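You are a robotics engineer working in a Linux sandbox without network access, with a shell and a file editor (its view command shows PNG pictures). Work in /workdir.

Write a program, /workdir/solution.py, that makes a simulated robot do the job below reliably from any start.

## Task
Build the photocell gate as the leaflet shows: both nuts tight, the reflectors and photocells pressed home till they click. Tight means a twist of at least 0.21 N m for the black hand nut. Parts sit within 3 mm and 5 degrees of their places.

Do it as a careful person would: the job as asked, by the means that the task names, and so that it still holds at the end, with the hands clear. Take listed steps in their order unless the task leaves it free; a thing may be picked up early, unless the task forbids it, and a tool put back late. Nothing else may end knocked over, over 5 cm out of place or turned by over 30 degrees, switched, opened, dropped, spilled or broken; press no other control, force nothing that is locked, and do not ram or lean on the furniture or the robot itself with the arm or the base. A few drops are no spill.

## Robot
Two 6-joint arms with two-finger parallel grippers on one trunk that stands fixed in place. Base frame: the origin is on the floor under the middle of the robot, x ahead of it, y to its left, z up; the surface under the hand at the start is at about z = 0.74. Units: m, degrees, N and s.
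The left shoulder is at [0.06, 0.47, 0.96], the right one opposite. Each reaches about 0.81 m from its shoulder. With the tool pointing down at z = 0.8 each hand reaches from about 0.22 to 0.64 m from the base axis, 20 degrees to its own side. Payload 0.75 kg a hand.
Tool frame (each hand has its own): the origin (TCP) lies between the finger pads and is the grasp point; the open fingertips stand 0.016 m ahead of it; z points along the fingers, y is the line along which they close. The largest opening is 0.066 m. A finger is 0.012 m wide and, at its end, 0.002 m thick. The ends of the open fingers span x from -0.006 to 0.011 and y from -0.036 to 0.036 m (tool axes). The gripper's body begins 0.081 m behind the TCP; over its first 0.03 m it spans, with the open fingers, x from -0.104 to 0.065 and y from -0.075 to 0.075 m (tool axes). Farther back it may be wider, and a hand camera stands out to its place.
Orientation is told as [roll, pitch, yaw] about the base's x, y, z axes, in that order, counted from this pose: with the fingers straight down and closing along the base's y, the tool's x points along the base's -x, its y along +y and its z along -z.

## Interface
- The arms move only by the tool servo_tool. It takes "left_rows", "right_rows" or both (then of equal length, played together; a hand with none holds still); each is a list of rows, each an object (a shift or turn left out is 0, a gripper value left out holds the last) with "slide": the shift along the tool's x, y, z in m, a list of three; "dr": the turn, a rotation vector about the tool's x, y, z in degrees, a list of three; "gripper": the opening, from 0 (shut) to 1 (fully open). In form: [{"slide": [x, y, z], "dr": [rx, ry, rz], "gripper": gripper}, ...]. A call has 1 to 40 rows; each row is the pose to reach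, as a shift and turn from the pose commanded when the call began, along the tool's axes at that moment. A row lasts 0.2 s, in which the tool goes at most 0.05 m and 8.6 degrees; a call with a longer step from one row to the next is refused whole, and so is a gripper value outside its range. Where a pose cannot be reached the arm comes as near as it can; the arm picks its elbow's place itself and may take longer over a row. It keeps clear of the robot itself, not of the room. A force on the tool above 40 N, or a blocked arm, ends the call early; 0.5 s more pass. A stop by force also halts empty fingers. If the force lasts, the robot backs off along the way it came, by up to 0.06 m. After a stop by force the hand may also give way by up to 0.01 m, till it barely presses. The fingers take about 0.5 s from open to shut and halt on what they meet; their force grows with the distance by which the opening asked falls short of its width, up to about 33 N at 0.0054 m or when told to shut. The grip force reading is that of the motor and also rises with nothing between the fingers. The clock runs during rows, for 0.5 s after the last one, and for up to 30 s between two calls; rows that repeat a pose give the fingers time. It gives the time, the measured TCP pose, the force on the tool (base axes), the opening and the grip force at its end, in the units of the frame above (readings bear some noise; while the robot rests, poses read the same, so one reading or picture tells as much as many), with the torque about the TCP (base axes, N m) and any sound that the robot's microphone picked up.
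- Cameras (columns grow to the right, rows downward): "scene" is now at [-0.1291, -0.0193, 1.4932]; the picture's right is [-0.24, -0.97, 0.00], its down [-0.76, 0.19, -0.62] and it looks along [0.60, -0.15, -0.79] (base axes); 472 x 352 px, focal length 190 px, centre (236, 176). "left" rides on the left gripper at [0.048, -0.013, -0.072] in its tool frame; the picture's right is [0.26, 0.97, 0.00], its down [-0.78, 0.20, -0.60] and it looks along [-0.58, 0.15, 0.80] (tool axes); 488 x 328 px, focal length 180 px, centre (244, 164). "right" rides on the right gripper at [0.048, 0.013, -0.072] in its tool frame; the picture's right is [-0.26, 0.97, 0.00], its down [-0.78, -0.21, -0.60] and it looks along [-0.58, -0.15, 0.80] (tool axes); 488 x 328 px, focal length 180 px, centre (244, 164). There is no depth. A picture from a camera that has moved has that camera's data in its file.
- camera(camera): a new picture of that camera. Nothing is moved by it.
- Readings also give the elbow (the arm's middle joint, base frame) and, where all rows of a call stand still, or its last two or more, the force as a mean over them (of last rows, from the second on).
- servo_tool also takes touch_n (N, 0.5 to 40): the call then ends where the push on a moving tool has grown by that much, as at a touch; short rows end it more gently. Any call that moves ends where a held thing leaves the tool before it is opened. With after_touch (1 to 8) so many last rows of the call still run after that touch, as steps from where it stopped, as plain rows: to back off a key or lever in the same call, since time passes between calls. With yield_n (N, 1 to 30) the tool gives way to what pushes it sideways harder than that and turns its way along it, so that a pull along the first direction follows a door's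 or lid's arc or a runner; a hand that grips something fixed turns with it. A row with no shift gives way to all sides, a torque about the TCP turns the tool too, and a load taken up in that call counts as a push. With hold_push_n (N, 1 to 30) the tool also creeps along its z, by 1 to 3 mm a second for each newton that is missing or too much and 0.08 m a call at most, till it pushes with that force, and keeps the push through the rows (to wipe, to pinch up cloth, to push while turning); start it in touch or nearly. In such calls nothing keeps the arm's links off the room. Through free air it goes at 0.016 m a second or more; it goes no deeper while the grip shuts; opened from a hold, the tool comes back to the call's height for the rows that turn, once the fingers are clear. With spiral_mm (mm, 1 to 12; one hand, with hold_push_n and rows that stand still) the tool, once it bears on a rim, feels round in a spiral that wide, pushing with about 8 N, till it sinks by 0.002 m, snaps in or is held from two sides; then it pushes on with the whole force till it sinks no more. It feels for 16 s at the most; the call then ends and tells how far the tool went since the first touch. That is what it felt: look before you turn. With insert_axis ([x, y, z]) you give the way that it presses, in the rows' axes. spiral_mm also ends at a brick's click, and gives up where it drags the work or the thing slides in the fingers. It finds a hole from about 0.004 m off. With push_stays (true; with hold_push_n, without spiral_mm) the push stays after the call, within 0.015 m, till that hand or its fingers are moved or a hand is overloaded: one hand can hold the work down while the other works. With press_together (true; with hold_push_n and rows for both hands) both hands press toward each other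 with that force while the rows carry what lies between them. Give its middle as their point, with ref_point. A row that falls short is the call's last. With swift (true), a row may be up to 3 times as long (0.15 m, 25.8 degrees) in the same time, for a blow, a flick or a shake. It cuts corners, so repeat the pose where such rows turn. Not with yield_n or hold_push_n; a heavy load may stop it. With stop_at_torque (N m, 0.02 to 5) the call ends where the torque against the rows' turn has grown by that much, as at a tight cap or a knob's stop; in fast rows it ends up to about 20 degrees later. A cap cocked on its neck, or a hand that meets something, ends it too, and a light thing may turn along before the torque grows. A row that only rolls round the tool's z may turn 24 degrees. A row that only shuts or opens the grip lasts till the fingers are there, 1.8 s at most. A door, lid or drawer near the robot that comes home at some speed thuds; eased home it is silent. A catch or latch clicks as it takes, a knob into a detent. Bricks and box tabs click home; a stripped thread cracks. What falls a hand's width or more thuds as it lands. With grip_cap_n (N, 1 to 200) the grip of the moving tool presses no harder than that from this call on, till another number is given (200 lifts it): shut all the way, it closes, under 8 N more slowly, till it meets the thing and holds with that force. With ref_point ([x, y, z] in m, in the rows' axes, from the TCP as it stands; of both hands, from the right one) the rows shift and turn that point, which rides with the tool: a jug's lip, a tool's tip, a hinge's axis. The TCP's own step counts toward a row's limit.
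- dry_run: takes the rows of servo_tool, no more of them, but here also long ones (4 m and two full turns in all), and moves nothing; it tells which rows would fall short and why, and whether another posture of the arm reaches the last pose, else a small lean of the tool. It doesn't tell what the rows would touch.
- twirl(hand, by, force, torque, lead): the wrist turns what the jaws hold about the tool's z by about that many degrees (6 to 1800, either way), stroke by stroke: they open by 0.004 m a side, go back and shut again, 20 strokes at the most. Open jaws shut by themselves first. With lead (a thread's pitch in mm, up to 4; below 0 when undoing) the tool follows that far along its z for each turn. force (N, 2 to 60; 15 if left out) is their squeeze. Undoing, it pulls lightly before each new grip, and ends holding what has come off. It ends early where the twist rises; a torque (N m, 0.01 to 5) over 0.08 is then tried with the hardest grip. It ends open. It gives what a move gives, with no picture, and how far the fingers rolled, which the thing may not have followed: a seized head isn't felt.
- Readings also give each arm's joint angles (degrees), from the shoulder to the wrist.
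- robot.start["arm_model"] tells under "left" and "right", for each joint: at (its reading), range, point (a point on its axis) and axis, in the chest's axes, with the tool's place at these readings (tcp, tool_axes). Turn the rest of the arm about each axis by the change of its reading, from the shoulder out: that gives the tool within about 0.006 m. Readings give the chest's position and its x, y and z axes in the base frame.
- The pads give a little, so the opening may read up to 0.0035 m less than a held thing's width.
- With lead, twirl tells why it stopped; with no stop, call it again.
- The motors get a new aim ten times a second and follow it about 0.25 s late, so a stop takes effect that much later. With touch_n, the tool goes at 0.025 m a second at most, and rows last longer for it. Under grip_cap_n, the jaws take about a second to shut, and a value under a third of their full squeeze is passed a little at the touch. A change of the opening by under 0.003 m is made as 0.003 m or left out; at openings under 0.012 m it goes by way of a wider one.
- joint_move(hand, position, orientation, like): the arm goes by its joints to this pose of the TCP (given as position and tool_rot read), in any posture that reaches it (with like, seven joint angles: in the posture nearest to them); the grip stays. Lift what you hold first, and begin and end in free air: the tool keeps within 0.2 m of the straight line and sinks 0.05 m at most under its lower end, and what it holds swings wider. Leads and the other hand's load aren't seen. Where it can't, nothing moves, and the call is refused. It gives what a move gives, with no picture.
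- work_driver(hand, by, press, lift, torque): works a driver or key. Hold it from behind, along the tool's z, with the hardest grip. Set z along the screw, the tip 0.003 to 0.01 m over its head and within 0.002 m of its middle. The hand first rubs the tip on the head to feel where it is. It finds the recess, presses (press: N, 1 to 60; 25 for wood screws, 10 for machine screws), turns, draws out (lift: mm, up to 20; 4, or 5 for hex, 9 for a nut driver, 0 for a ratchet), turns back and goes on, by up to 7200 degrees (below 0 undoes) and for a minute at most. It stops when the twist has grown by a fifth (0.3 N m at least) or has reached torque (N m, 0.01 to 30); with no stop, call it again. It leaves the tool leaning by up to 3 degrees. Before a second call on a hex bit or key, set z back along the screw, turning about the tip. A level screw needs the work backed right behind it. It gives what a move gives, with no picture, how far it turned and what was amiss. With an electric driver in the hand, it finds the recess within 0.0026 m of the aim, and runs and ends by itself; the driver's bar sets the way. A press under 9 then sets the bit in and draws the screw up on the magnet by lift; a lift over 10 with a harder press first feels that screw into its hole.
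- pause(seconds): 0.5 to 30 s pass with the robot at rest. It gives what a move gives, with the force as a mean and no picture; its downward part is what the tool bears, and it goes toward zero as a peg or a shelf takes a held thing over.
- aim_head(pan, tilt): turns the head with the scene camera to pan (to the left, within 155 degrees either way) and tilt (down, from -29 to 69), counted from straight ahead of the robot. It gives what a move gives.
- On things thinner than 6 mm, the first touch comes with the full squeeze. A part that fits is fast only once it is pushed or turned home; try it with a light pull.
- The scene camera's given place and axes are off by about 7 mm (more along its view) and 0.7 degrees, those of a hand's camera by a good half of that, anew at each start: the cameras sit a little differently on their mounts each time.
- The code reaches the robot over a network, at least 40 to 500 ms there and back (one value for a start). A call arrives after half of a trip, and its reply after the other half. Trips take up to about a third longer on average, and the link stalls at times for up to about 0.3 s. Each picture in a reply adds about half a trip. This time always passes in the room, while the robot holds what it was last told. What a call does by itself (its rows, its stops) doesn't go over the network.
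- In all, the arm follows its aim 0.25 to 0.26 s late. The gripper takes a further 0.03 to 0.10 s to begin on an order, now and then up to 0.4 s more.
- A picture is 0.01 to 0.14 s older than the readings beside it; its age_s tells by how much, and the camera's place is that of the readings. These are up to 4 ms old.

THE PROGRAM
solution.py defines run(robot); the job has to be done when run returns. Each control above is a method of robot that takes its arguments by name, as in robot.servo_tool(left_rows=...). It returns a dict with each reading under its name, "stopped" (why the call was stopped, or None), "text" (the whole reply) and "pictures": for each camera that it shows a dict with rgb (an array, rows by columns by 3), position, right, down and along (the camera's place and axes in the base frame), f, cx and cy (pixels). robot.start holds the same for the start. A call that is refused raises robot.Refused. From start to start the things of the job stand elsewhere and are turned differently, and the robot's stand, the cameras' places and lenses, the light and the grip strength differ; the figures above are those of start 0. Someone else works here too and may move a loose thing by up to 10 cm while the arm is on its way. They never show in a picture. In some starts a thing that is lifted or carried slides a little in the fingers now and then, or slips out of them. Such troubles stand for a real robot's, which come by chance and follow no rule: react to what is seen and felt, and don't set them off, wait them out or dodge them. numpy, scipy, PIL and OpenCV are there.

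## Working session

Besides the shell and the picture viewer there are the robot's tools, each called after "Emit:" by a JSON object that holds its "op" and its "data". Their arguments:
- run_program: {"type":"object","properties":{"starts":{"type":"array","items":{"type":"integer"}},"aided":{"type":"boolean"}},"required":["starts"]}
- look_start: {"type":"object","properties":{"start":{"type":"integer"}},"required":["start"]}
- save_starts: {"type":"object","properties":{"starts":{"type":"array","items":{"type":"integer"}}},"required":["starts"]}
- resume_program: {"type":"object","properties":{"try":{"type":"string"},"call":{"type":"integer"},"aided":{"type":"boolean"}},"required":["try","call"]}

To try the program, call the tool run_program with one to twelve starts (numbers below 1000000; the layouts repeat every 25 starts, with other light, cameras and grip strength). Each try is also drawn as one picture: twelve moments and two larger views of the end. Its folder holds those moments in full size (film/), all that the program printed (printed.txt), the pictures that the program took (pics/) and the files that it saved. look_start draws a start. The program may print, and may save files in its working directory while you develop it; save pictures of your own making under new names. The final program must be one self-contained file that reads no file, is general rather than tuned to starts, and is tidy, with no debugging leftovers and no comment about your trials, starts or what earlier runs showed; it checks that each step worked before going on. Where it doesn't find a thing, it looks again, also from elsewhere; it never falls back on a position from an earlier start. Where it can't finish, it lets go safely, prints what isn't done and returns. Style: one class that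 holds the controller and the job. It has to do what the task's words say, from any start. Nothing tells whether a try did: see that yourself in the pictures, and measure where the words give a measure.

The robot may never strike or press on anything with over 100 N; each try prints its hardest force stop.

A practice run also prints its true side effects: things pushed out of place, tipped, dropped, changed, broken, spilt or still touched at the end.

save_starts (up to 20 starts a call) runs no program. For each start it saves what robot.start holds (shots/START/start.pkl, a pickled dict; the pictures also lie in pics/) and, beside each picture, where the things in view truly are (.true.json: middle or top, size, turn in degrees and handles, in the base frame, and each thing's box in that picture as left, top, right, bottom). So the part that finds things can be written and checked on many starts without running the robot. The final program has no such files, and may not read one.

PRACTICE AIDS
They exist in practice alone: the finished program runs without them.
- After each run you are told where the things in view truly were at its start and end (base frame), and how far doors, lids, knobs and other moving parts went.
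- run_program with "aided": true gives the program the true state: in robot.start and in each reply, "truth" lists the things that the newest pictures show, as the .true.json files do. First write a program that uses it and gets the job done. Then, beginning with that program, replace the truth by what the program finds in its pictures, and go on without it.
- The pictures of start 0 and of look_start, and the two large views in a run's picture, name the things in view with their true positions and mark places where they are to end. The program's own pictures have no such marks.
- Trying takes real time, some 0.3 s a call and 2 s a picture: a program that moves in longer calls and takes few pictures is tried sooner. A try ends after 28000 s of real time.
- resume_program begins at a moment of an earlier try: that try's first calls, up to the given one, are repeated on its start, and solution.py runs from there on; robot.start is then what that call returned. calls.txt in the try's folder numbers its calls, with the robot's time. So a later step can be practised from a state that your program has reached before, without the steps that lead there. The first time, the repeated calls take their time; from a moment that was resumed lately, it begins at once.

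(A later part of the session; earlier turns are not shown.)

Emit:
{"op": "run_program", "data": {"starts": [1036,1037,1038,1039,1040,1041,1042,1043,1044,1045,1046,1051]}}

```text
start 1036: the program ran to its end; ended at 1692 s after 791 calls; force stops 0; side effects: none; picture: runs/042_start1036/film.png
truly, at the start (base frame, m): gate base middle [0.475, 0.045, 0.759], turned -88.0 degrees; gate post middle [0.56, 0.296, 0.816], turned -90.0 degrees; guide block middle [0.487, 0.239, 0.755], turned 149.0 degrees; gate post middle [0.56, 0.244, 0.816], turned -90.0 degrees; guide block middle [0.344, 0.157, 0.755], turned 114.0 degrees; cross bar middle [0.591, 0.072, 0.747], turned -98.0 degrees; black hand nut middle [0.376, -0.057, 0.748], turned -166.0 degrees; black hand nut middle [0.492, -0.205, 0.748], turned -122.0 degrees; barrel photocell middle [0.611, -0.14, 0.785], turned 149.0 degrees; reflector middle [0.534, -0.322, 0.747], turned 129.0 degrees; barrel photocell middle [0.421, -0.251, 0.783], turned -168.0 degrees; reflector middle [0.336, -0.19, 0.747], turned -48.0 degrees; barrel photocell middle [0.552, -0.173, 0.783], turned 76.0 degrees; reflector middle [0.387, 0.054, 0.747], turned -50.0 degrees
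truly, at the end (base frame, m): gate base middle [0.394, 0.371, 0.759], turned -79.0 degrees; gate post middle [0.373, 0.477, 0.825], turned -81.0 degrees; guide block middle [0.372, 0.477, 0.793], turned -81.0 degrees; gate post middle [0.415, 0.265, 0.825], turned 10.0 degrees; guide block middle [0.414, 0.265, 0.793], turned 100.0 degrees; cross bar middle [0.393, 0.371, 0.875], turned -79.0 degrees; black hand nut middle [0.415, 0.265, 0.891], turned 158.0 degrees; black hand nut middle [0.373, 0.477, 0.891], turned -52.0 degrees; barrel photocell middle [0.383, 0.422, 0.885], turned -141.0 degrees; reflector middle [0.384, 0.422, 0.761], turned -133.0 degrees; barrel photocell middle [0.403, 0.32, 0.885], turned -95.0 degrees; reflector middle [0.394, 0.371, 0.761], turned -8.0 degrees; barrel photocell middle [0.393, 0.371, 0.885], turned 177.0 degrees; reflector middle [0.404, 0.32, 0.761], turned -9.0 degrees
The gate is built.

start 1037: the program ran to its end; ended at 1601 s after 744 calls; force stops 0; side effects: none; picture: runs/042_start1037/film.png
truly, at the start (base frame, m): gate base middle [0.392, 0.091, 0.759], turned -55.0 degrees; gate post middle [0.56, 0.296, 0.816], turned -90.0 degrees; guide block middle [0.629, 0.252, 0.755], turned 110.0 degrees; gate post middle [0.56, 0.244, 0.816], turned -90.0 degrees; guide block middle [0.562, 0.41, 0.755], turned 97.0 degrees; cross bar middle [0.58, 0.035, 0.747], turned -90.0 degrees; black hand nut middle [0.227, -0.122, 0.748], turned -126.0 degrees; black hand nut middle [0.311, -0.114, 0.748], turned -67.0 degrees; barrel photocell middle [0.459, -0.15, 0.783], turned -14.0 degrees; reflector middle [0.597, -0.389, 0.747], turned -111.0 degrees; barrel photocell middle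 [0.294, -0.311, 0.783], turned -2.0 degrees; reflector middle [0.397, -0.089, 0.747], turned 77.0 degrees; barrel photocell middle [0.642, -0.032, 0.783], turned -105.0 degrees; reflector middle [0.635, -0.17, 0.747], turned -133.0 degrees; leaflet middle [0.797, 0.115, 0.873], turned -86.0 degrees
truly, at the end (base frame, m): gate base middle [0.347, 0.302, 0.759], turned -77.0 degrees; gate post middle [0.322, 0.407, 0.825], turned -80.0 degrees; guide block middle [0.371, 0.197, 0.793], turned 101.0 degrees; gate post middle [0.371, 0.197, 0.825], turned -80.0 degrees; guide block middle [0.322, 0.407, 0.793], turned 101.0 degrees; cross bar middle [0.347, 0.302, 0.875], turned -77.0 degrees; black hand nut middle [0.322, 0.407, 0.891], turned 163.0 degrees; black hand nut middle [0.371, 0.197, 0.891], turned -96.0 degrees; barrel photocell middle [0.358, 0.251, 0.885], turned 42.0 degrees; reflector middle [0.347, 0.302, 0.761], turned -37.0 degrees; barrel photocell middle [0.335, 0.353, 0.885], turned 69.0 degrees; reflector middle [0.335, 0.353, 0.761], turned 108.0 degrees; barrel photocell middle [0.347, 0.302, 0.885], turned -79.0 degrees; reflector middle [0.359, 0.252, 0.761], turned -45.0 degrees
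Setback: the reflector is not where it was
Setback: the reflector is not where it was
The gate is built.

start 1038: the program ran to its end; ended at 1714 s after 771 calls; force stops 0; side effects: none; picture: runs/042_start1038/film.png
truly, at the start (base frame, m): gate base middle [0.482, -0.007, 0.759], turned -86.0 degrees; gate post middle [0.56, 0.296, 0.816], turned -90.0 degrees; guide block middle [0.299, 0.234, 0.755], turned 145.0 degrees; gate post middle [0.56, 0.244, 0.816], turned -90.0 degrees; guide block middle [0.567, 0.392, 0.755], turned -26.0 degrees; cross bar middle [0.578, 0.073, 0.747], turned -90.0 degrees; black hand nut middle [0.644, -0.057, 0.748], turned -27.0 degrees; black hand nut middle [0.495, -0.219, 0.748], turned -99.0 degrees; barrel photocell middle [0.621, -0.156, 0.783], turned -47.0 degrees; reflector middle [0.55, -0.249, 0.747], turned 110.0 degrees; barrel photocell middle [0.423, -0.285, 0.783], turned 103.0 degrees; reflector middle [0.336, -0.105, 0.747], turned -74.0 degrees; barrel photocell middle [0.395, 0.068, 0.783], turned -124.0 degrees; reflector middle [0.361, -0.251, 0.747], turned -85.0 degrees
truly, at the end (base frame, m): gate base middle [0.381, 0.367, 0.759], turned -79.0 degrees; gate post middle [0.36, 0.473, 0.825], turned -81.0 degrees; guide block middle [0.402, 0.261, 0.793], turned -80.0 degrees; gate post middle [0.402, 0.261, 0.825], turned 10.0 degrees; guide block middle [0.36, 0.473, 0.793], turned -81.0 degrees; cross bar middle [0.381, 0.366, 0.875], turned -79.0 degrees; black hand nut middle [0.359, 0.473, 0.891], turned 41.0 degrees; black hand nut middle [0.402, 0.261, 0.891], turned 140.0 degrees; barrel photocell middle [0.37, 0.417, 0.885], turned 56.0 degrees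; reflector middle [0.371, 0.418, 0.761], turned -119.0 degrees; barrel photocell middle [0.381, 0.366, 0.885], turned 174.0 degrees; reflector middle [0.392, 0.316, 0.761], turned -48.0 degrees; barrel photocell middle [0.391, 0.315, 0.885], turned -97.0 degrees; reflector middle [0.381, 0.367, 0.761], turned -27.0 degrees
Setback: the base slipped out of the fingers
Setback: the base slipped out of the fingers
The gate is built.

start 1039: the program ran to its end; ended at 1723 s after 733 calls; force stops 0; side effects: none; picture: runs/042_start1039/film.png
truly, at the start (base frame, m): gate base middle [0.472, 0.033, 0.759], turned -91.0 degrees; gate post middle [0.56, 0.296, 0.816], turned -90.0 degrees; guide block middle [0.347, -0.008, 0.755], turned -157.0 degrees; gate post middle [0.56, 0.244, 0.816], turned -90.0 degrees; guide block middle [0.471, 0.419, 0.755], turned -72.0 degrees; cross bar middle [0.595, 0.053, 0.747], turned 77.0 degrees; black hand nut middle [0.388, -0.154, 0.748], turned -20.0 degrees; black hand nut middle [0.55, -0.387, 0.748], turned 50.0 degrees; barrel photocell middle [0.468, -0.153, 0.783], turned -145.0 degrees; barrel photocell middle [0.374, -0.083, 0.783], turned 131.0 degrees; reflector middle [0.527, -0.143, 0.747], turned 62.0 degrees; barrel photocell middle [0.471, -0.353, 0.783], turned 157.0 degrees; reflector middle [0.679, -0.321, 0.747], turned -11.0 degrees
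truly, at the end (base frame, m): gate base middle [0.377, 0.329, 0.759], turned -74.0 degrees; gate post middle [0.348, 0.433, 0.825], turned -77.0 degrees; guide block middle [0.407, 0.225, 0.793], turned -76.0 degrees; gate post middle [0.407, 0.225, 0.825], turned -76.0 degrees; guide block middle [0.348, 0.433, 0.793], turned -77.0 degrees; cross bar middle [0.377, 0.329, 0.875], turned -74.0 degrees; black hand nut middle [0.407, 0.225, 0.891], turned -3.0 degrees; black hand nut middle [0.348, 0.433, 0.891], turned 62.0 degrees; barrel photocell middle [0.377, 0.329, 0.885], turned -86.0 degrees; reflector middle [0.377, 0.329, 0.761], turned -82.0 degrees; barrel photocell middle [0.391, 0.279, 0.885], turned 174.0 degrees; reflector middle [0.391, 0.279, 0.761], turned 168.0 degrees; barrel photocell middle [0.363, 0.379, 0.885], turned -119.0 degrees; reflector middle [0.363, 0.379, 0.761], turned 52.0 degrees
The gate is built.

start 1040: the program ran to its end; ended at 1659 s after 780 calls; force stops 0; side effects: none; picture: runs/042_start1040/film.png
truly, at the start (base frame, m): gate base middle [0.331, 0.11, 0.759], turned 94.0 degrees; gate post middle [0.56, 0.296, 0.816], turned -90.0 degrees; guide block middle [0.425, 0.232, 0.755], turned 159.0 degrees; gate post middle [0.56, 0.244, 0.816], turned -90.0 degrees; guide block middle [0.485, 0.268, 0.755], turned -177.0 degrees; cross bar middle [0.527, 0.071, 0.747], turned 95.0 degrees; black hand nut middle [0.489, -0.098, 0.748], turned 78.0 degrees; black hand nut middle [0.48, -0.383, 0.748], turned -103.0 degrees; barrel photocell middle [0.51, -0.243, 0.783], turned -117.0 degrees; reflector middle [0.445, -0.04, 0.747], turned 143.0 degrees; barrel photocell middle [0.492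, -0.317, 0.783], turned 66.0 degrees; reflector middle [0.605, -0.013, 0.747], turned -96.0 degrees; barrel photocell middle [0.449, -0.17, 0.783], turned 32.0 degrees; reflector middle [0.674, -0.369, 0.747], turned -38.0 degrees; leaflet middle [0.76, 0.156, 0.873], turned -88.0 degrees
truly, at the end (base frame, m): gate base middle [0.325, 0.269, 0.759], turned 92.0 degrees; gate post middle [0.322, 0.377, 0.825], turned -91.0 degrees; guide block middle [0.328, 0.162, 0.793], turned -91.0 degrees; gate post middle [0.328, 0.161, 0.825], turned -91.0 degrees; guide block middle [0.321, 0.377, 0.793], turned -90.0 degrees; cross bar middle [0.324, 0.27, 0.875], turned 92.0 degrees; black hand nut middle [0.328, 0.161, 0.891], turned 40.0 degrees; black hand nut middle [0.322, 0.377, 0.891], turned -137.0 degrees; barrel photocell middle [0.323, 0.322, 0.885], turned -40.0 degrees; reflector middle [0.323, 0.321, 0.761], turned 168.0 degrees; barrel photocell middle [0.324, 0.27, 0.885], turned 125.0 degrees; reflector middle [0.326, 0.217, 0.761], turned -65.0 degrees; barrel photocell middle [0.326, 0.218, 0.885], turned 64.0 degrees; reflector middle [0.325, 0.269, 0.761], turned 25.0 degrees
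Setback: the reflector is not where it was
Setback: the bar slipped out of the fingers
Setback: the photocell slipped out of the fingers
The gate is built.

start 1041: the program ran to its end; ended at 1689 s after 802 calls; force stops 0; side effects: none; picture: runs/042_start1041/film.png
truly, at the start (base frame, m): gate base middle [0.451, -0.018, 0.759], turned -96.0 degrees; gate post middle [0.56, 0.296, 0.816], turned -90.0 degrees; guide block middle [0.367, 0.264, 0.755], turned 71.0 degrees; gate post middle [0.56, 0.244, 0.816], turned -90.0 degrees; guide block middle [0.45, 0.356, 0.755], turned 116.0 degrees; cross bar middle [0.618, 0.037, 0.747], turned -86.0 degrees; black hand nut middle [0.554, -0.392, 0.748], turned -92.0 degrees; black hand nut middle [0.292, -0.253, 0.748], turned 66.0 degrees; barrel photocell middle [0.496, -0.297, 0.783], turned -39.0 degrees; reflector middle [0.321, 0.031, 0.747], turned -71.0 degrees; barrel photocell middle [0.661, -0.276, 0.783], turned 118.0 degrees; reflector middle [0.495, -0.205, 0.747], turned 1.0 degrees; barrel photocell middle [0.282, -0.124, 0.783], turned 26.0 degrees; reflector middle [0.389, -0.267, 0.747], turned 53.0 degrees; leaflet middle [0.806, 0.054, 0.873], turned -85.0 degrees
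truly, at the end (base frame, m): gate base middle [0.367, 0.338, 0.759], turned -79.0 degrees; gate post middle [0.347, 0.444, 0.825], turned -81.0 degrees; guide block middle [0.346, 0.444, 0.793], turned 99.0 degrees; gate post middle [0.388, 0.232, 0.825], turned -82.0 degrees; guide block middle [0.388, 0.232, 0.793], turned 98.0 degrees; cross bar middle [0.367, 0.337, 0.875], turned -79.0 degrees; black hand nut middle [0.347, 0.444, 0.891], turned -81.0 degrees; black hand nut middle [0.388, 0.232, 0.891], turned 57.0 degrees; barrel photocell middle [0.367, 0.337, 0.885], turned 47.0 degrees; reflector middle [0.377, 0.287, 0.761], turned -44.0 degrees; barrel photocell middle [0.357, 0.388, 0.885], turned -155.0 degrees; reflector middle [0.357, 0.389, 0.761], turned 73.0 degrees; barrel photocell middle [0.377, 0.286, 0.885], turned 51.0 degrees; reflector middle [0.367, 0.338, 0.761], turned 123.0 degrees
The gate is built.

start 1042: the program ran to its end; ended at 1762 s after 806 calls; force stops 0; side effects: none; picture: runs/042_start1042/film.png
truly, at the start (base frame, m): gate base middle [0.418, -0.085, 0.759], turned -167.0 degrees; gate post middle [0.61, 0.296, 0.816], turned -90.0 degrees; guide block middle [0.485, 0.34, 0.755], turned 115.0 degrees; gate post middle [0.61, 0.244, 0.816], turned -90.0 degrees; guide block middle [0.467, 0.083, 0.755], turned 60.0 degrees; cross bar middle [0.636, 0.043, 0.747], turned -74.0 degrees; black hand nut middle [0.529, -0.277, 0.748], turned -131.0 degrees; black hand nut middle [0.582, -0.385, 0.748], turned -149.0 degrees; barrel photocell middle [0.778, -0.302, 0.783], turned -24.0 degrees; reflector middle [0.416, -0.272, 0.747], turned 86.0 degrees; barrel photocell middle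 [0.674, -0.38, 0.783], turned 150.0 degrees; barrel photocell middle [0.672, -0.284, 0.783], turned -150.0 degrees; reflector middle [0.511, 0.178, 0.747], turned 11.0 degrees
truly, at the end (base frame, m): gate base middle [0.319, 0.253, 0.759], turned 110.0 degrees; gate post middle [0.282, 0.354, 0.825], turned -163.0 degrees; guide block middle [0.356, 0.151, 0.793], turned 108.0 degrees; gate post middle [0.357, 0.152, 0.825], turned -163.0 degrees; guide block middle [0.282, 0.354, 0.793], turned 108.0 degrees; cross bar middle [0.32, 0.252, 0.875], turned -70.0 degrees; black hand nut middle [0.357, 0.152, 0.891], turned -124.0 degrees; black hand nut middle [0.282, 0.354, 0.891], turned -70.0 degrees; barrel photocell middle [0.302, 0.301, 0.885], turned 8.0 degrees; reflector middle [0.319, 0.253, 0.761], turned 134.0 degrees; barrel photocell middle [0.32, 0.252, 0.885], turned -145.0 degrees; reflector middle [0.301, 0.302, 0.761], turned 82.0 degrees; barrel photocell middle [0.337, 0.204, 0.885], turned -71.0 degrees; reflector middle [0.337, 0.204, 0.761], turned 1.0 degrees
Setback: the fingers did not close well on the photocell
The gate is built.

start 1043: the program ran to its end; ended at 1766 s after 791 calls; force stops 0; side effects: none; picture: runs/042_start1043/film.png
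truly, at the start (base frame, m): gate base middle [0.374, 0.063, 0.759], turned -152.0 degrees; gate post middle [0.56, 0.296, 0.816], turned -90.0 degrees; guide block middle [0.411, 0.313, 0.755], turned 39.0 degrees; gate post middle [0.56, 0.244, 0.816], turned -90.0 degrees; guide block middle [0.474, -0.144, 0.755], turned 116.0 degrees; cross bar middle [0.58, 0.035, 0.747], turned -90.0 degrees; black hand nut middle [0.478, -0.074, 0.748], turned 164.0 degrees; black hand nut middle [0.411, -0.233, 0.748], turned -129.0 degrees; barrel photocell middle [0.48, -0.246, 0.783], turned -90.0 degrees; reflector middle [0.643, -0.059, 0.747], turned 87.0 degrees; barrel photocell middle [0.679, -0.185, 0.783], turned -23.0 degrees; reflector middle [0.493, -0.393, 0.747], turned 66.0 degrees; barrel photocell middle [0.539, -0.206, 0.783], turned -5.0 degrees; reflector middle [0.484, -0.3, 0.747], turned -108.0 degrees
truly, at the end (base frame, m): gate base middle [0.349, 0.29, 0.759], turned -98.0 degrees; gate post middle [0.334, 0.183, 0.825], turned -100.0 degrees; guide block middle [0.363, 0.397, 0.793], turned 80.0 degrees; gate post middle [0.363, 0.397, 0.825], turned -10.0 degrees; guide block middle [0.334, 0.183, 0.793], turned -100.0 degrees; cross bar middle [0.348, 0.29, 0.875], turned -98.0 degrees; black hand nut middle [0.363, 0.397, 0.891], turned 126.0 degrees; black hand nut middle [0.334, 0.183, 0.891], turned -159.0 degrees; barrel photocell middle [0.355, 0.341, 0.885], turned -28.0 degrees; reflector middle [0.356, 0.341, 0.761], turned 140.0 degrees; barrel photocell middle [0.341, 0.238, 0.885], turned 25.0 degrees; reflector middle [0.342, 0.238, 0.761], turned 133.0 degrees; barrel photocell middle [0.348, 0.29, 0.885], turned 37.0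 degrees; reflector middle [0.349, 0.29, 0.761], turned -100.0 degrees
The gate is built.

start 1044: the program ran to its end; ended at 2303 s after 1007 calls; force stops 0; side effects: none; picture: runs/042_start1044/film.png
truly, at the start (base frame, m): gate base middle [0.391, 0.102, 0.759], turned 178.0 degrees; gate post middle [0.56, 0.296, 0.816], turned -90.0 degrees; guide block middle [0.399, 0.217, 0.755], turned 73.0 degrees; gate post middle [0.56, 0.244, 0.816], turned -90.0 degrees; guide block middle [0.432, 0.307, 0.755], turned -43.0 degrees; cross bar middle [0.6, 0.053, 0.747], turned -106.0 degrees; black hand nut middle [0.419, -0.327, 0.748], turned -72.0 degrees; black hand nut middle [0.475, -0.231, 0.748], turned -34.0 degrees; barrel photocell middle [0.412, -0.017, 0.783], turned -102.0 degrees; reflector middle [0.5, -0.015, 0.747], turned 134.0 degrees; barrel photocell middle [0.441, -0.1, 0.783], turned 14.0 degrees; reflector middle [0.354, 0.013, 0.747], turned -106.0 degrees; barrel photocell middle [0.628, -0.172, 0.783], turned 170.0 degrees; reflector middle [0.499, -0.343, 0.747], turned 4.0 degrees
truly, at the end (base frame, m): gate base middle [0.358, 0.271, 0.759], turned -120.0 degrees; gate post middle [0.304, 0.178, 0.825], turned -122.0 degrees; guide block middle [0.305, 0.177, 0.793], turned 58.0 degrees; gate post middle [0.411, 0.365, 0.825], turned -32.0 degrees; guide block middle [0.412, 0.365, 0.793], turned -122.0 degrees; cross bar middle [0.358, 0.271, 0.875], turned 60.0 degrees; black hand nut middle [0.304, 0.178, 0.891], turned -107.0 degrees; black hand nut middle [0.411, 0.365, 0.891], turned -33.0 degrees; barrel photocell middle [0.383, 0.317, 0.886], turned -73.0 degrees; reflector middle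 [0.358, 0.271, 0.761], turned 178.0 degrees; barrel photocell middle [0.357, 0.271, 0.886], turned 45.0 degrees; reflector middle [0.384, 0.316, 0.761], turned -77.0 degrees; barrel photocell middle [0.332, 0.226, 0.886], turned -120.0 degrees; reflector middle [0.333, 0.226, 0.761], turned 64.0 degrees
Setback: the bar does not go on
Setback: the fingers did not close well on the photocell
The gate is built.

start 1045: the program ran to its end; ended at 1755 s after 723 calls; force stops 0; side effects: none; picture: runs/042_start1045/film.png
truly, at the start (base frame, m): gate base middle [0.357, 0.027, 0.759], turned 82.0 degrees; gate post middle [0.56, 0.296, 0.816], turned -90.0 degrees; guide block middle [0.404, 0.247, 0.755], turned 106.0 degrees; gate post middle [0.56, 0.244, 0.816], turned -90.0 degrees; guide block middle [0.384, 0.343, 0.755], turned -90.0 degrees; cross bar middle [0.493, 0.091, 0.747], turned 86.0 degrees; black hand nut middle [0.526, -0.1, 0.748], turned 166.0 degrees; black hand nut middle [0.546, -0.223, 0.748], turned -50.0 degrees; barrel photocell middle [0.372, -0.199, 0.783], turned 0.0 degrees; reflector middle [0.617, -0.393, 0.747], turned -116.0 degrees; barrel photocell middle [0.653, -0.23, 0.783], turned 142.0 degrees; reflector middle [0.482, -0.311, 0.747], turned -50.0 degrees; barrel photocell middle [0.611, -0.032, 0.783], turned 150.0 degrees; reflector middle [0.546, -0.396, 0.747], turned -114.0 degrees
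truly, at the end (base frame, m): gate base middle [0.369, 0.252, 0.759], turned 83.0 degrees; gate post middle [0.382, 0.359, 0.825], turned -100.0 degrees; guide block middle [0.355, 0.145, 0.793], turned 80.0 degrees; gate post middle [0.355, 0.145, 0.825], turned -9.0 degrees; guide block middle [0.382, 0.359, 0.793], turned -99.0 degrees; cross bar middle [0.368, 0.252, 0.875], turned 83.0 degrees; black hand nut middle [0.355, 0.145, 0.891], turned 131.0 degrees; black hand nut middle [0.382, 0.359, 0.891], turned 31.0 degrees; barrel photocell middle [0.362, 0.201, 0.885], turned 38.0 degrees; reflector middle [0.376, 0.303, 0.761], turned -49.0 degrees; barrel photocell middle [0.375, 0.304, 0.885], turned -130.0 degrees; reflector middle [0.362, 0.2, 0.761], turned 17.0 degrees; barrel photocell middle [0.368, 0.252, 0.885], turned -171.0 degrees; reflector middle [0.369, 0.252, 0.761], turned -48.0 degrees
The gate is built.

start 1046: the program ran to its end; ended at 1563 s after 709 calls; force stops 0; side effects: none; picture: runs/042_start1046/film.png
truly, at the start (base frame, m): gate base middle [0.424, 0.091, 0.759], turned -10.0 degrees; gate post middle [0.56, 0.296, 0.816], turned -90.0 degrees; guide block middle [0.402, 0.278, 0.755], turned 100.0 degrees; gate post middle [0.56, 0.244, 0.816], turned -90.0 degrees; guide block middle [0.393, 0.374, 0.755], turned 32.0 degrees; cross bar middle [0.344, -0.241, 0.747], turned 80.0 degrees; black hand nut middle [0.639, -0.273, 0.748], turned 170.0 degrees; black hand nut middle [0.507, -0.134, 0.748], turned -119.0 degrees; barrel photocell middle [0.624, -0.026, 0.783], turned 118.0 degrees; reflector middle [0.458, -0.032, 0.747], turned 139.0 degrees; barrel photocell middle [0.415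, -0.296, 0.783], turned -154.0 degrees; reflector middle [0.443, -0.366, 0.747], turned 86.0 degrees; barrel photocell middle [0.485, -0.191, 0.783], turned -13.0 degrees; reflector middle [0.428, -0.171, 0.747], turned 92.0 degrees
truly, at the end (base frame, m): gate base middle [0.361, 0.244, 0.759], turned -52.0 degrees; gate post middle [0.295, 0.33, 0.825], turned -145.0 degrees; guide block middle [0.295, 0.33, 0.793], turned 125.0 degrees; gate post middle [0.427, 0.159, 0.825], turned -54.0 degrees; guide block middle [0.427, 0.159, 0.793], turned 126.0 degrees; cross bar middle [0.36, 0.245, 0.875], turned 128.0 degrees; black hand nut middle [0.295, 0.33, 0.891], turned -143.0 degrees; black hand nut middle [0.427, 0.159, 0.891], turned -115.0 degrees; barrel photocell middle [0.328, 0.286, 0.885], turned 166.0 degrees; reflector middle [0.393, 0.203, 0.761], turned 178.0 degrees; barrel photocell middle [0.36, 0.245, 0.885], turned -109.0 degrees; reflector middle [0.329, 0.286, 0.761], turned 154.0 degrees; barrel photocell middle [0.392, 0.203, 0.885], turned 36.0 degrees; reflector middle [0.361, 0.244, 0.761], turned 159.0 degrees
The gate is built.

start 1051: the program ran to its end; ended at 1900 s after 784 calls; force stops 0; side effects: none; picture: runs/042_start1051/film.png
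truly, at the start (base frame, m): gate base middle [0.421, 0.052, 0.759], turned 20.0 degrees; gate post middle [0.56, 0.296, 0.816], turned -90.0 degrees; guide block middle [0.349, 0.241, 0.755], turned 87.0 degrees; gate post middle [0.56, 0.244, 0.816], turned -90.0 degrees; guide block middle [0.637, 0.348, 0.755], turned -159.0 degrees; cross bar middle [0.621, 0.037, 0.747], turned -82.0 degrees; black hand nut middle [0.417, -0.077, 0.748], turned 77.0 degrees; black hand nut middle [0.632, -0.378, 0.748], turned -100.0 degrees; barrel photocell middle [0.279, -0.337, 0.783], turned -83.0 degrees; reflector middle [0.712, -0.309, 0.747], turned 20.0 degrees; barrel photocell middle [0.374, -0.136, 0.783], turned 121.0 degrees; reflector middle [0.256, -0.17, 0.747], turned 51.0 degrees; barrel photocell middle [0.661, -0.349, 0.753], turned 92.0 degrees; reflector middle [0.473, -0.307, 0.747], turned 8.0 degrees
truly, at the end (base frame, m): gate base middle [0.357, 0.268, 0.759], turned 85.0 degrees; gate post middle [0.348, 0.16, 0.825], turned -97.0 degrees; guide block middle [0.348, 0.16, 0.793], turned 83.0 degrees; gate post middle [0.367, 0.376, 0.825], turned -6.0 degrees; guide block middle [0.367, 0.375, 0.793], turned -96.0 degrees; cross bar middle [0.357, 0.268, 0.875], turned -95.0 degrees; black hand nut middle [0.367, 0.376, 0.891], turned 56.0 degrees; black hand nut middle [0.348, 0.16, 0.891], turned -172.0 degrees; barrel photocell middle [0.357, 0.268, 0.885], turned -23.0 degrees; reflector middle [0.357, 0.268, 0.761], turned 76.0 degrees; barrel photocell middle [0.362, 0.32, 0.885], turned 178.0 degrees; reflector middle [0.362, 0.32, 0.761], turned 122.0 degrees; barrel photocell middle [0.353, 0.217, 0.885], turned -78.0 degrees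; reflector middle [0.353, 0.216, 0.761], turned 64.0 degrees
Setback: the reflector is not where it was
The gate is built.
```

View /workdir/runs/042_start1044/film.png

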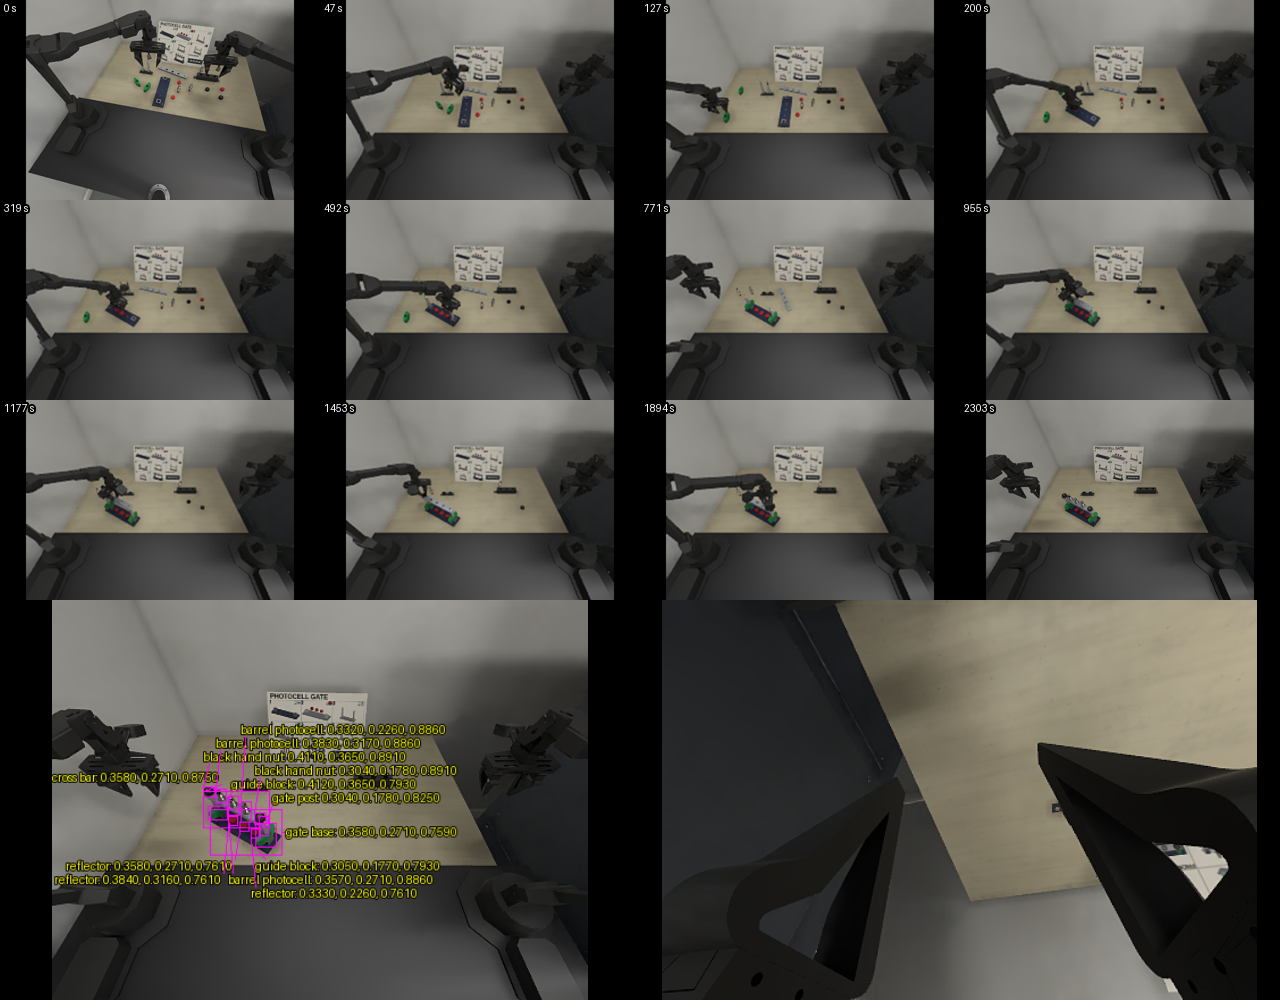

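```bash
cd /workdir; md5sum solution.py finals/v4.py runs/042_start1044/solution.py; grep -n -E "^class |^def run|open\(|pickle|truth|import os|start [0-9]|trial" solution.py; awk 'length>135' solution.py | wc -l; ls runs/042_start1044/film; python3 - <<'E'
import cv2,glob,numpy as np
ims=[]
for d in sorted(glob.glob('/workdir/runs/042_start*')):
    f=[x for x in sorted(glob.glob(d+'/pics/*_left.png'))][-1]
    m=cv2.imread(f)[::-1,::-1].copy();m=(255*(m/255.)**.75).astype(np.uint8);cv2.putText(m,d[-4:],(5,20),0,.7,(0,255,255),2);ims.append(m)
cv2.imwrite('/tmp/ends.png',np.vstack([np.hstack(ims[i:i+3]) for i in range(0,12,3)]))
E
```

```text
56089584102bfceb4218f615286f94ac  solution.py
56089584102bfceb4218f615286f94ac  finals/v4.py
56089584102bfceb4218f615286f94ac  runs/042_start1044/solution.py
618:class GateBuilder:
2023:def run(robot):
0
00_0s.png
01_47s.png
02_127s.png
03_200s.png
04_319s.png
05_492s.png
06_771s.png
07_955s.png
08_1177s.png
09_1453s.png
10_1894s.png
11_2303s.png
```

View /tmp/ends.png

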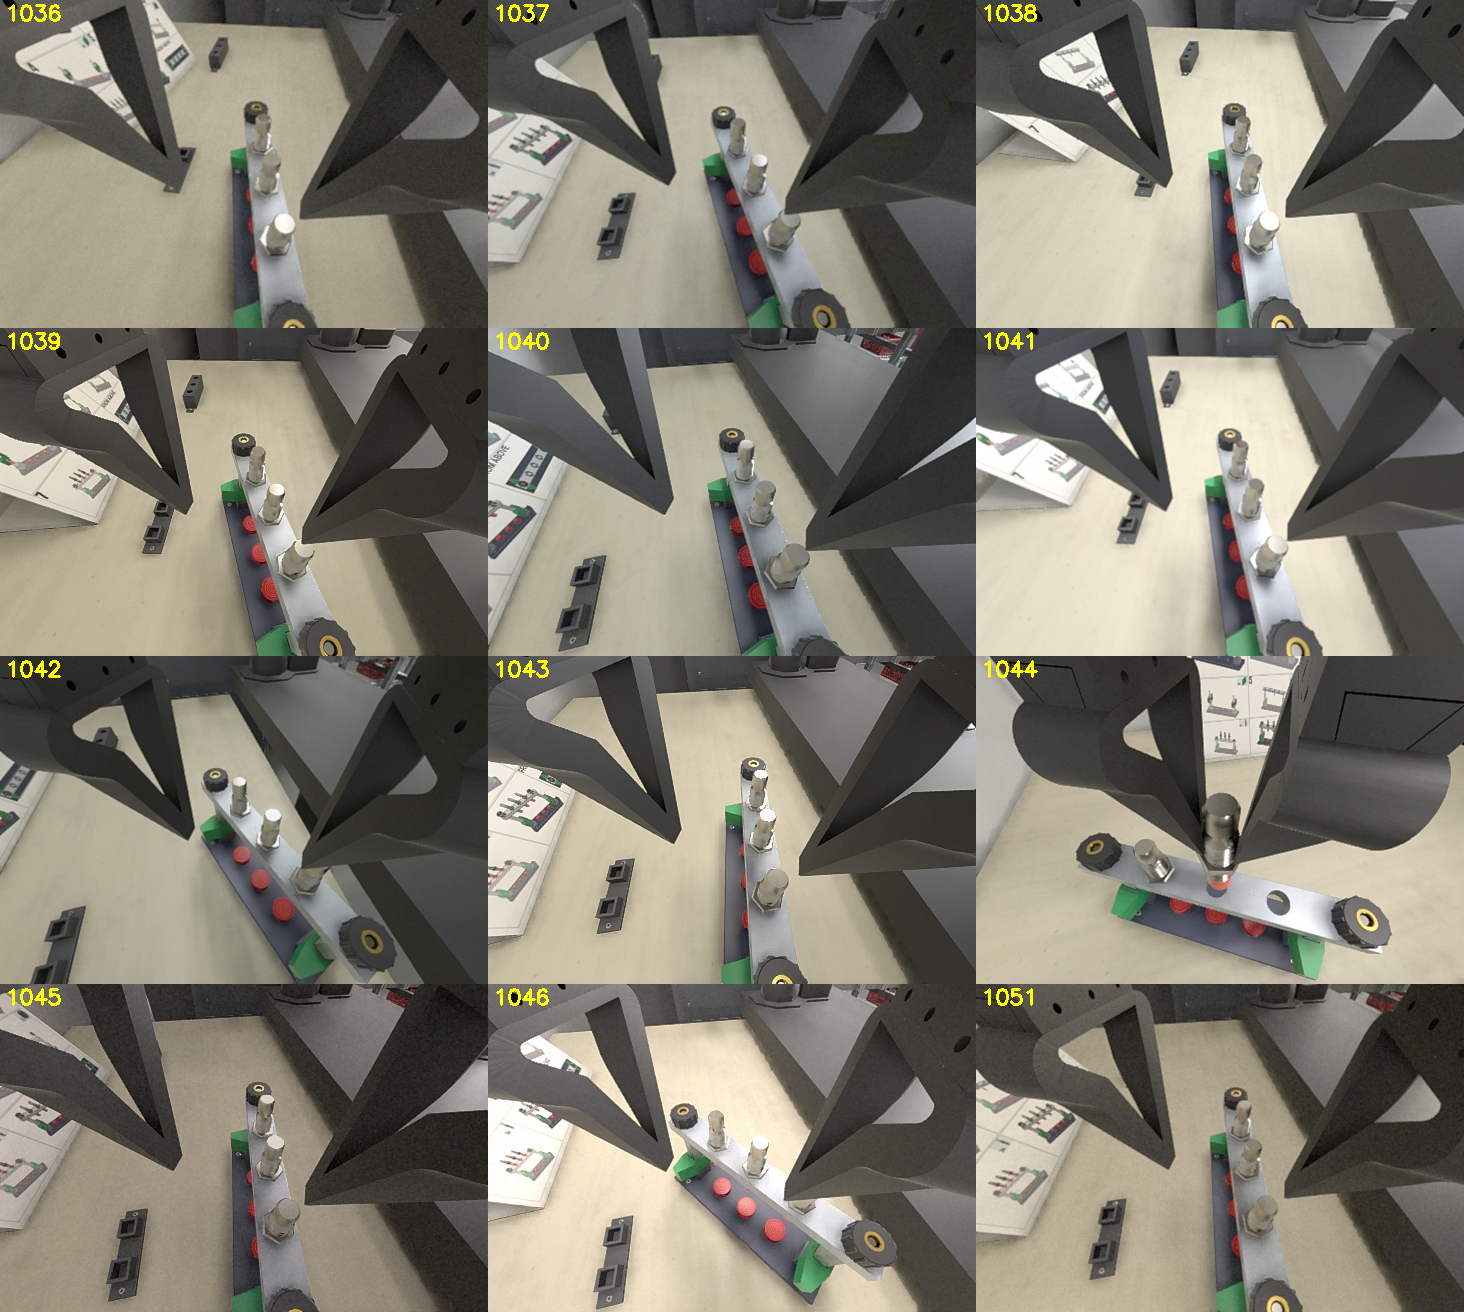

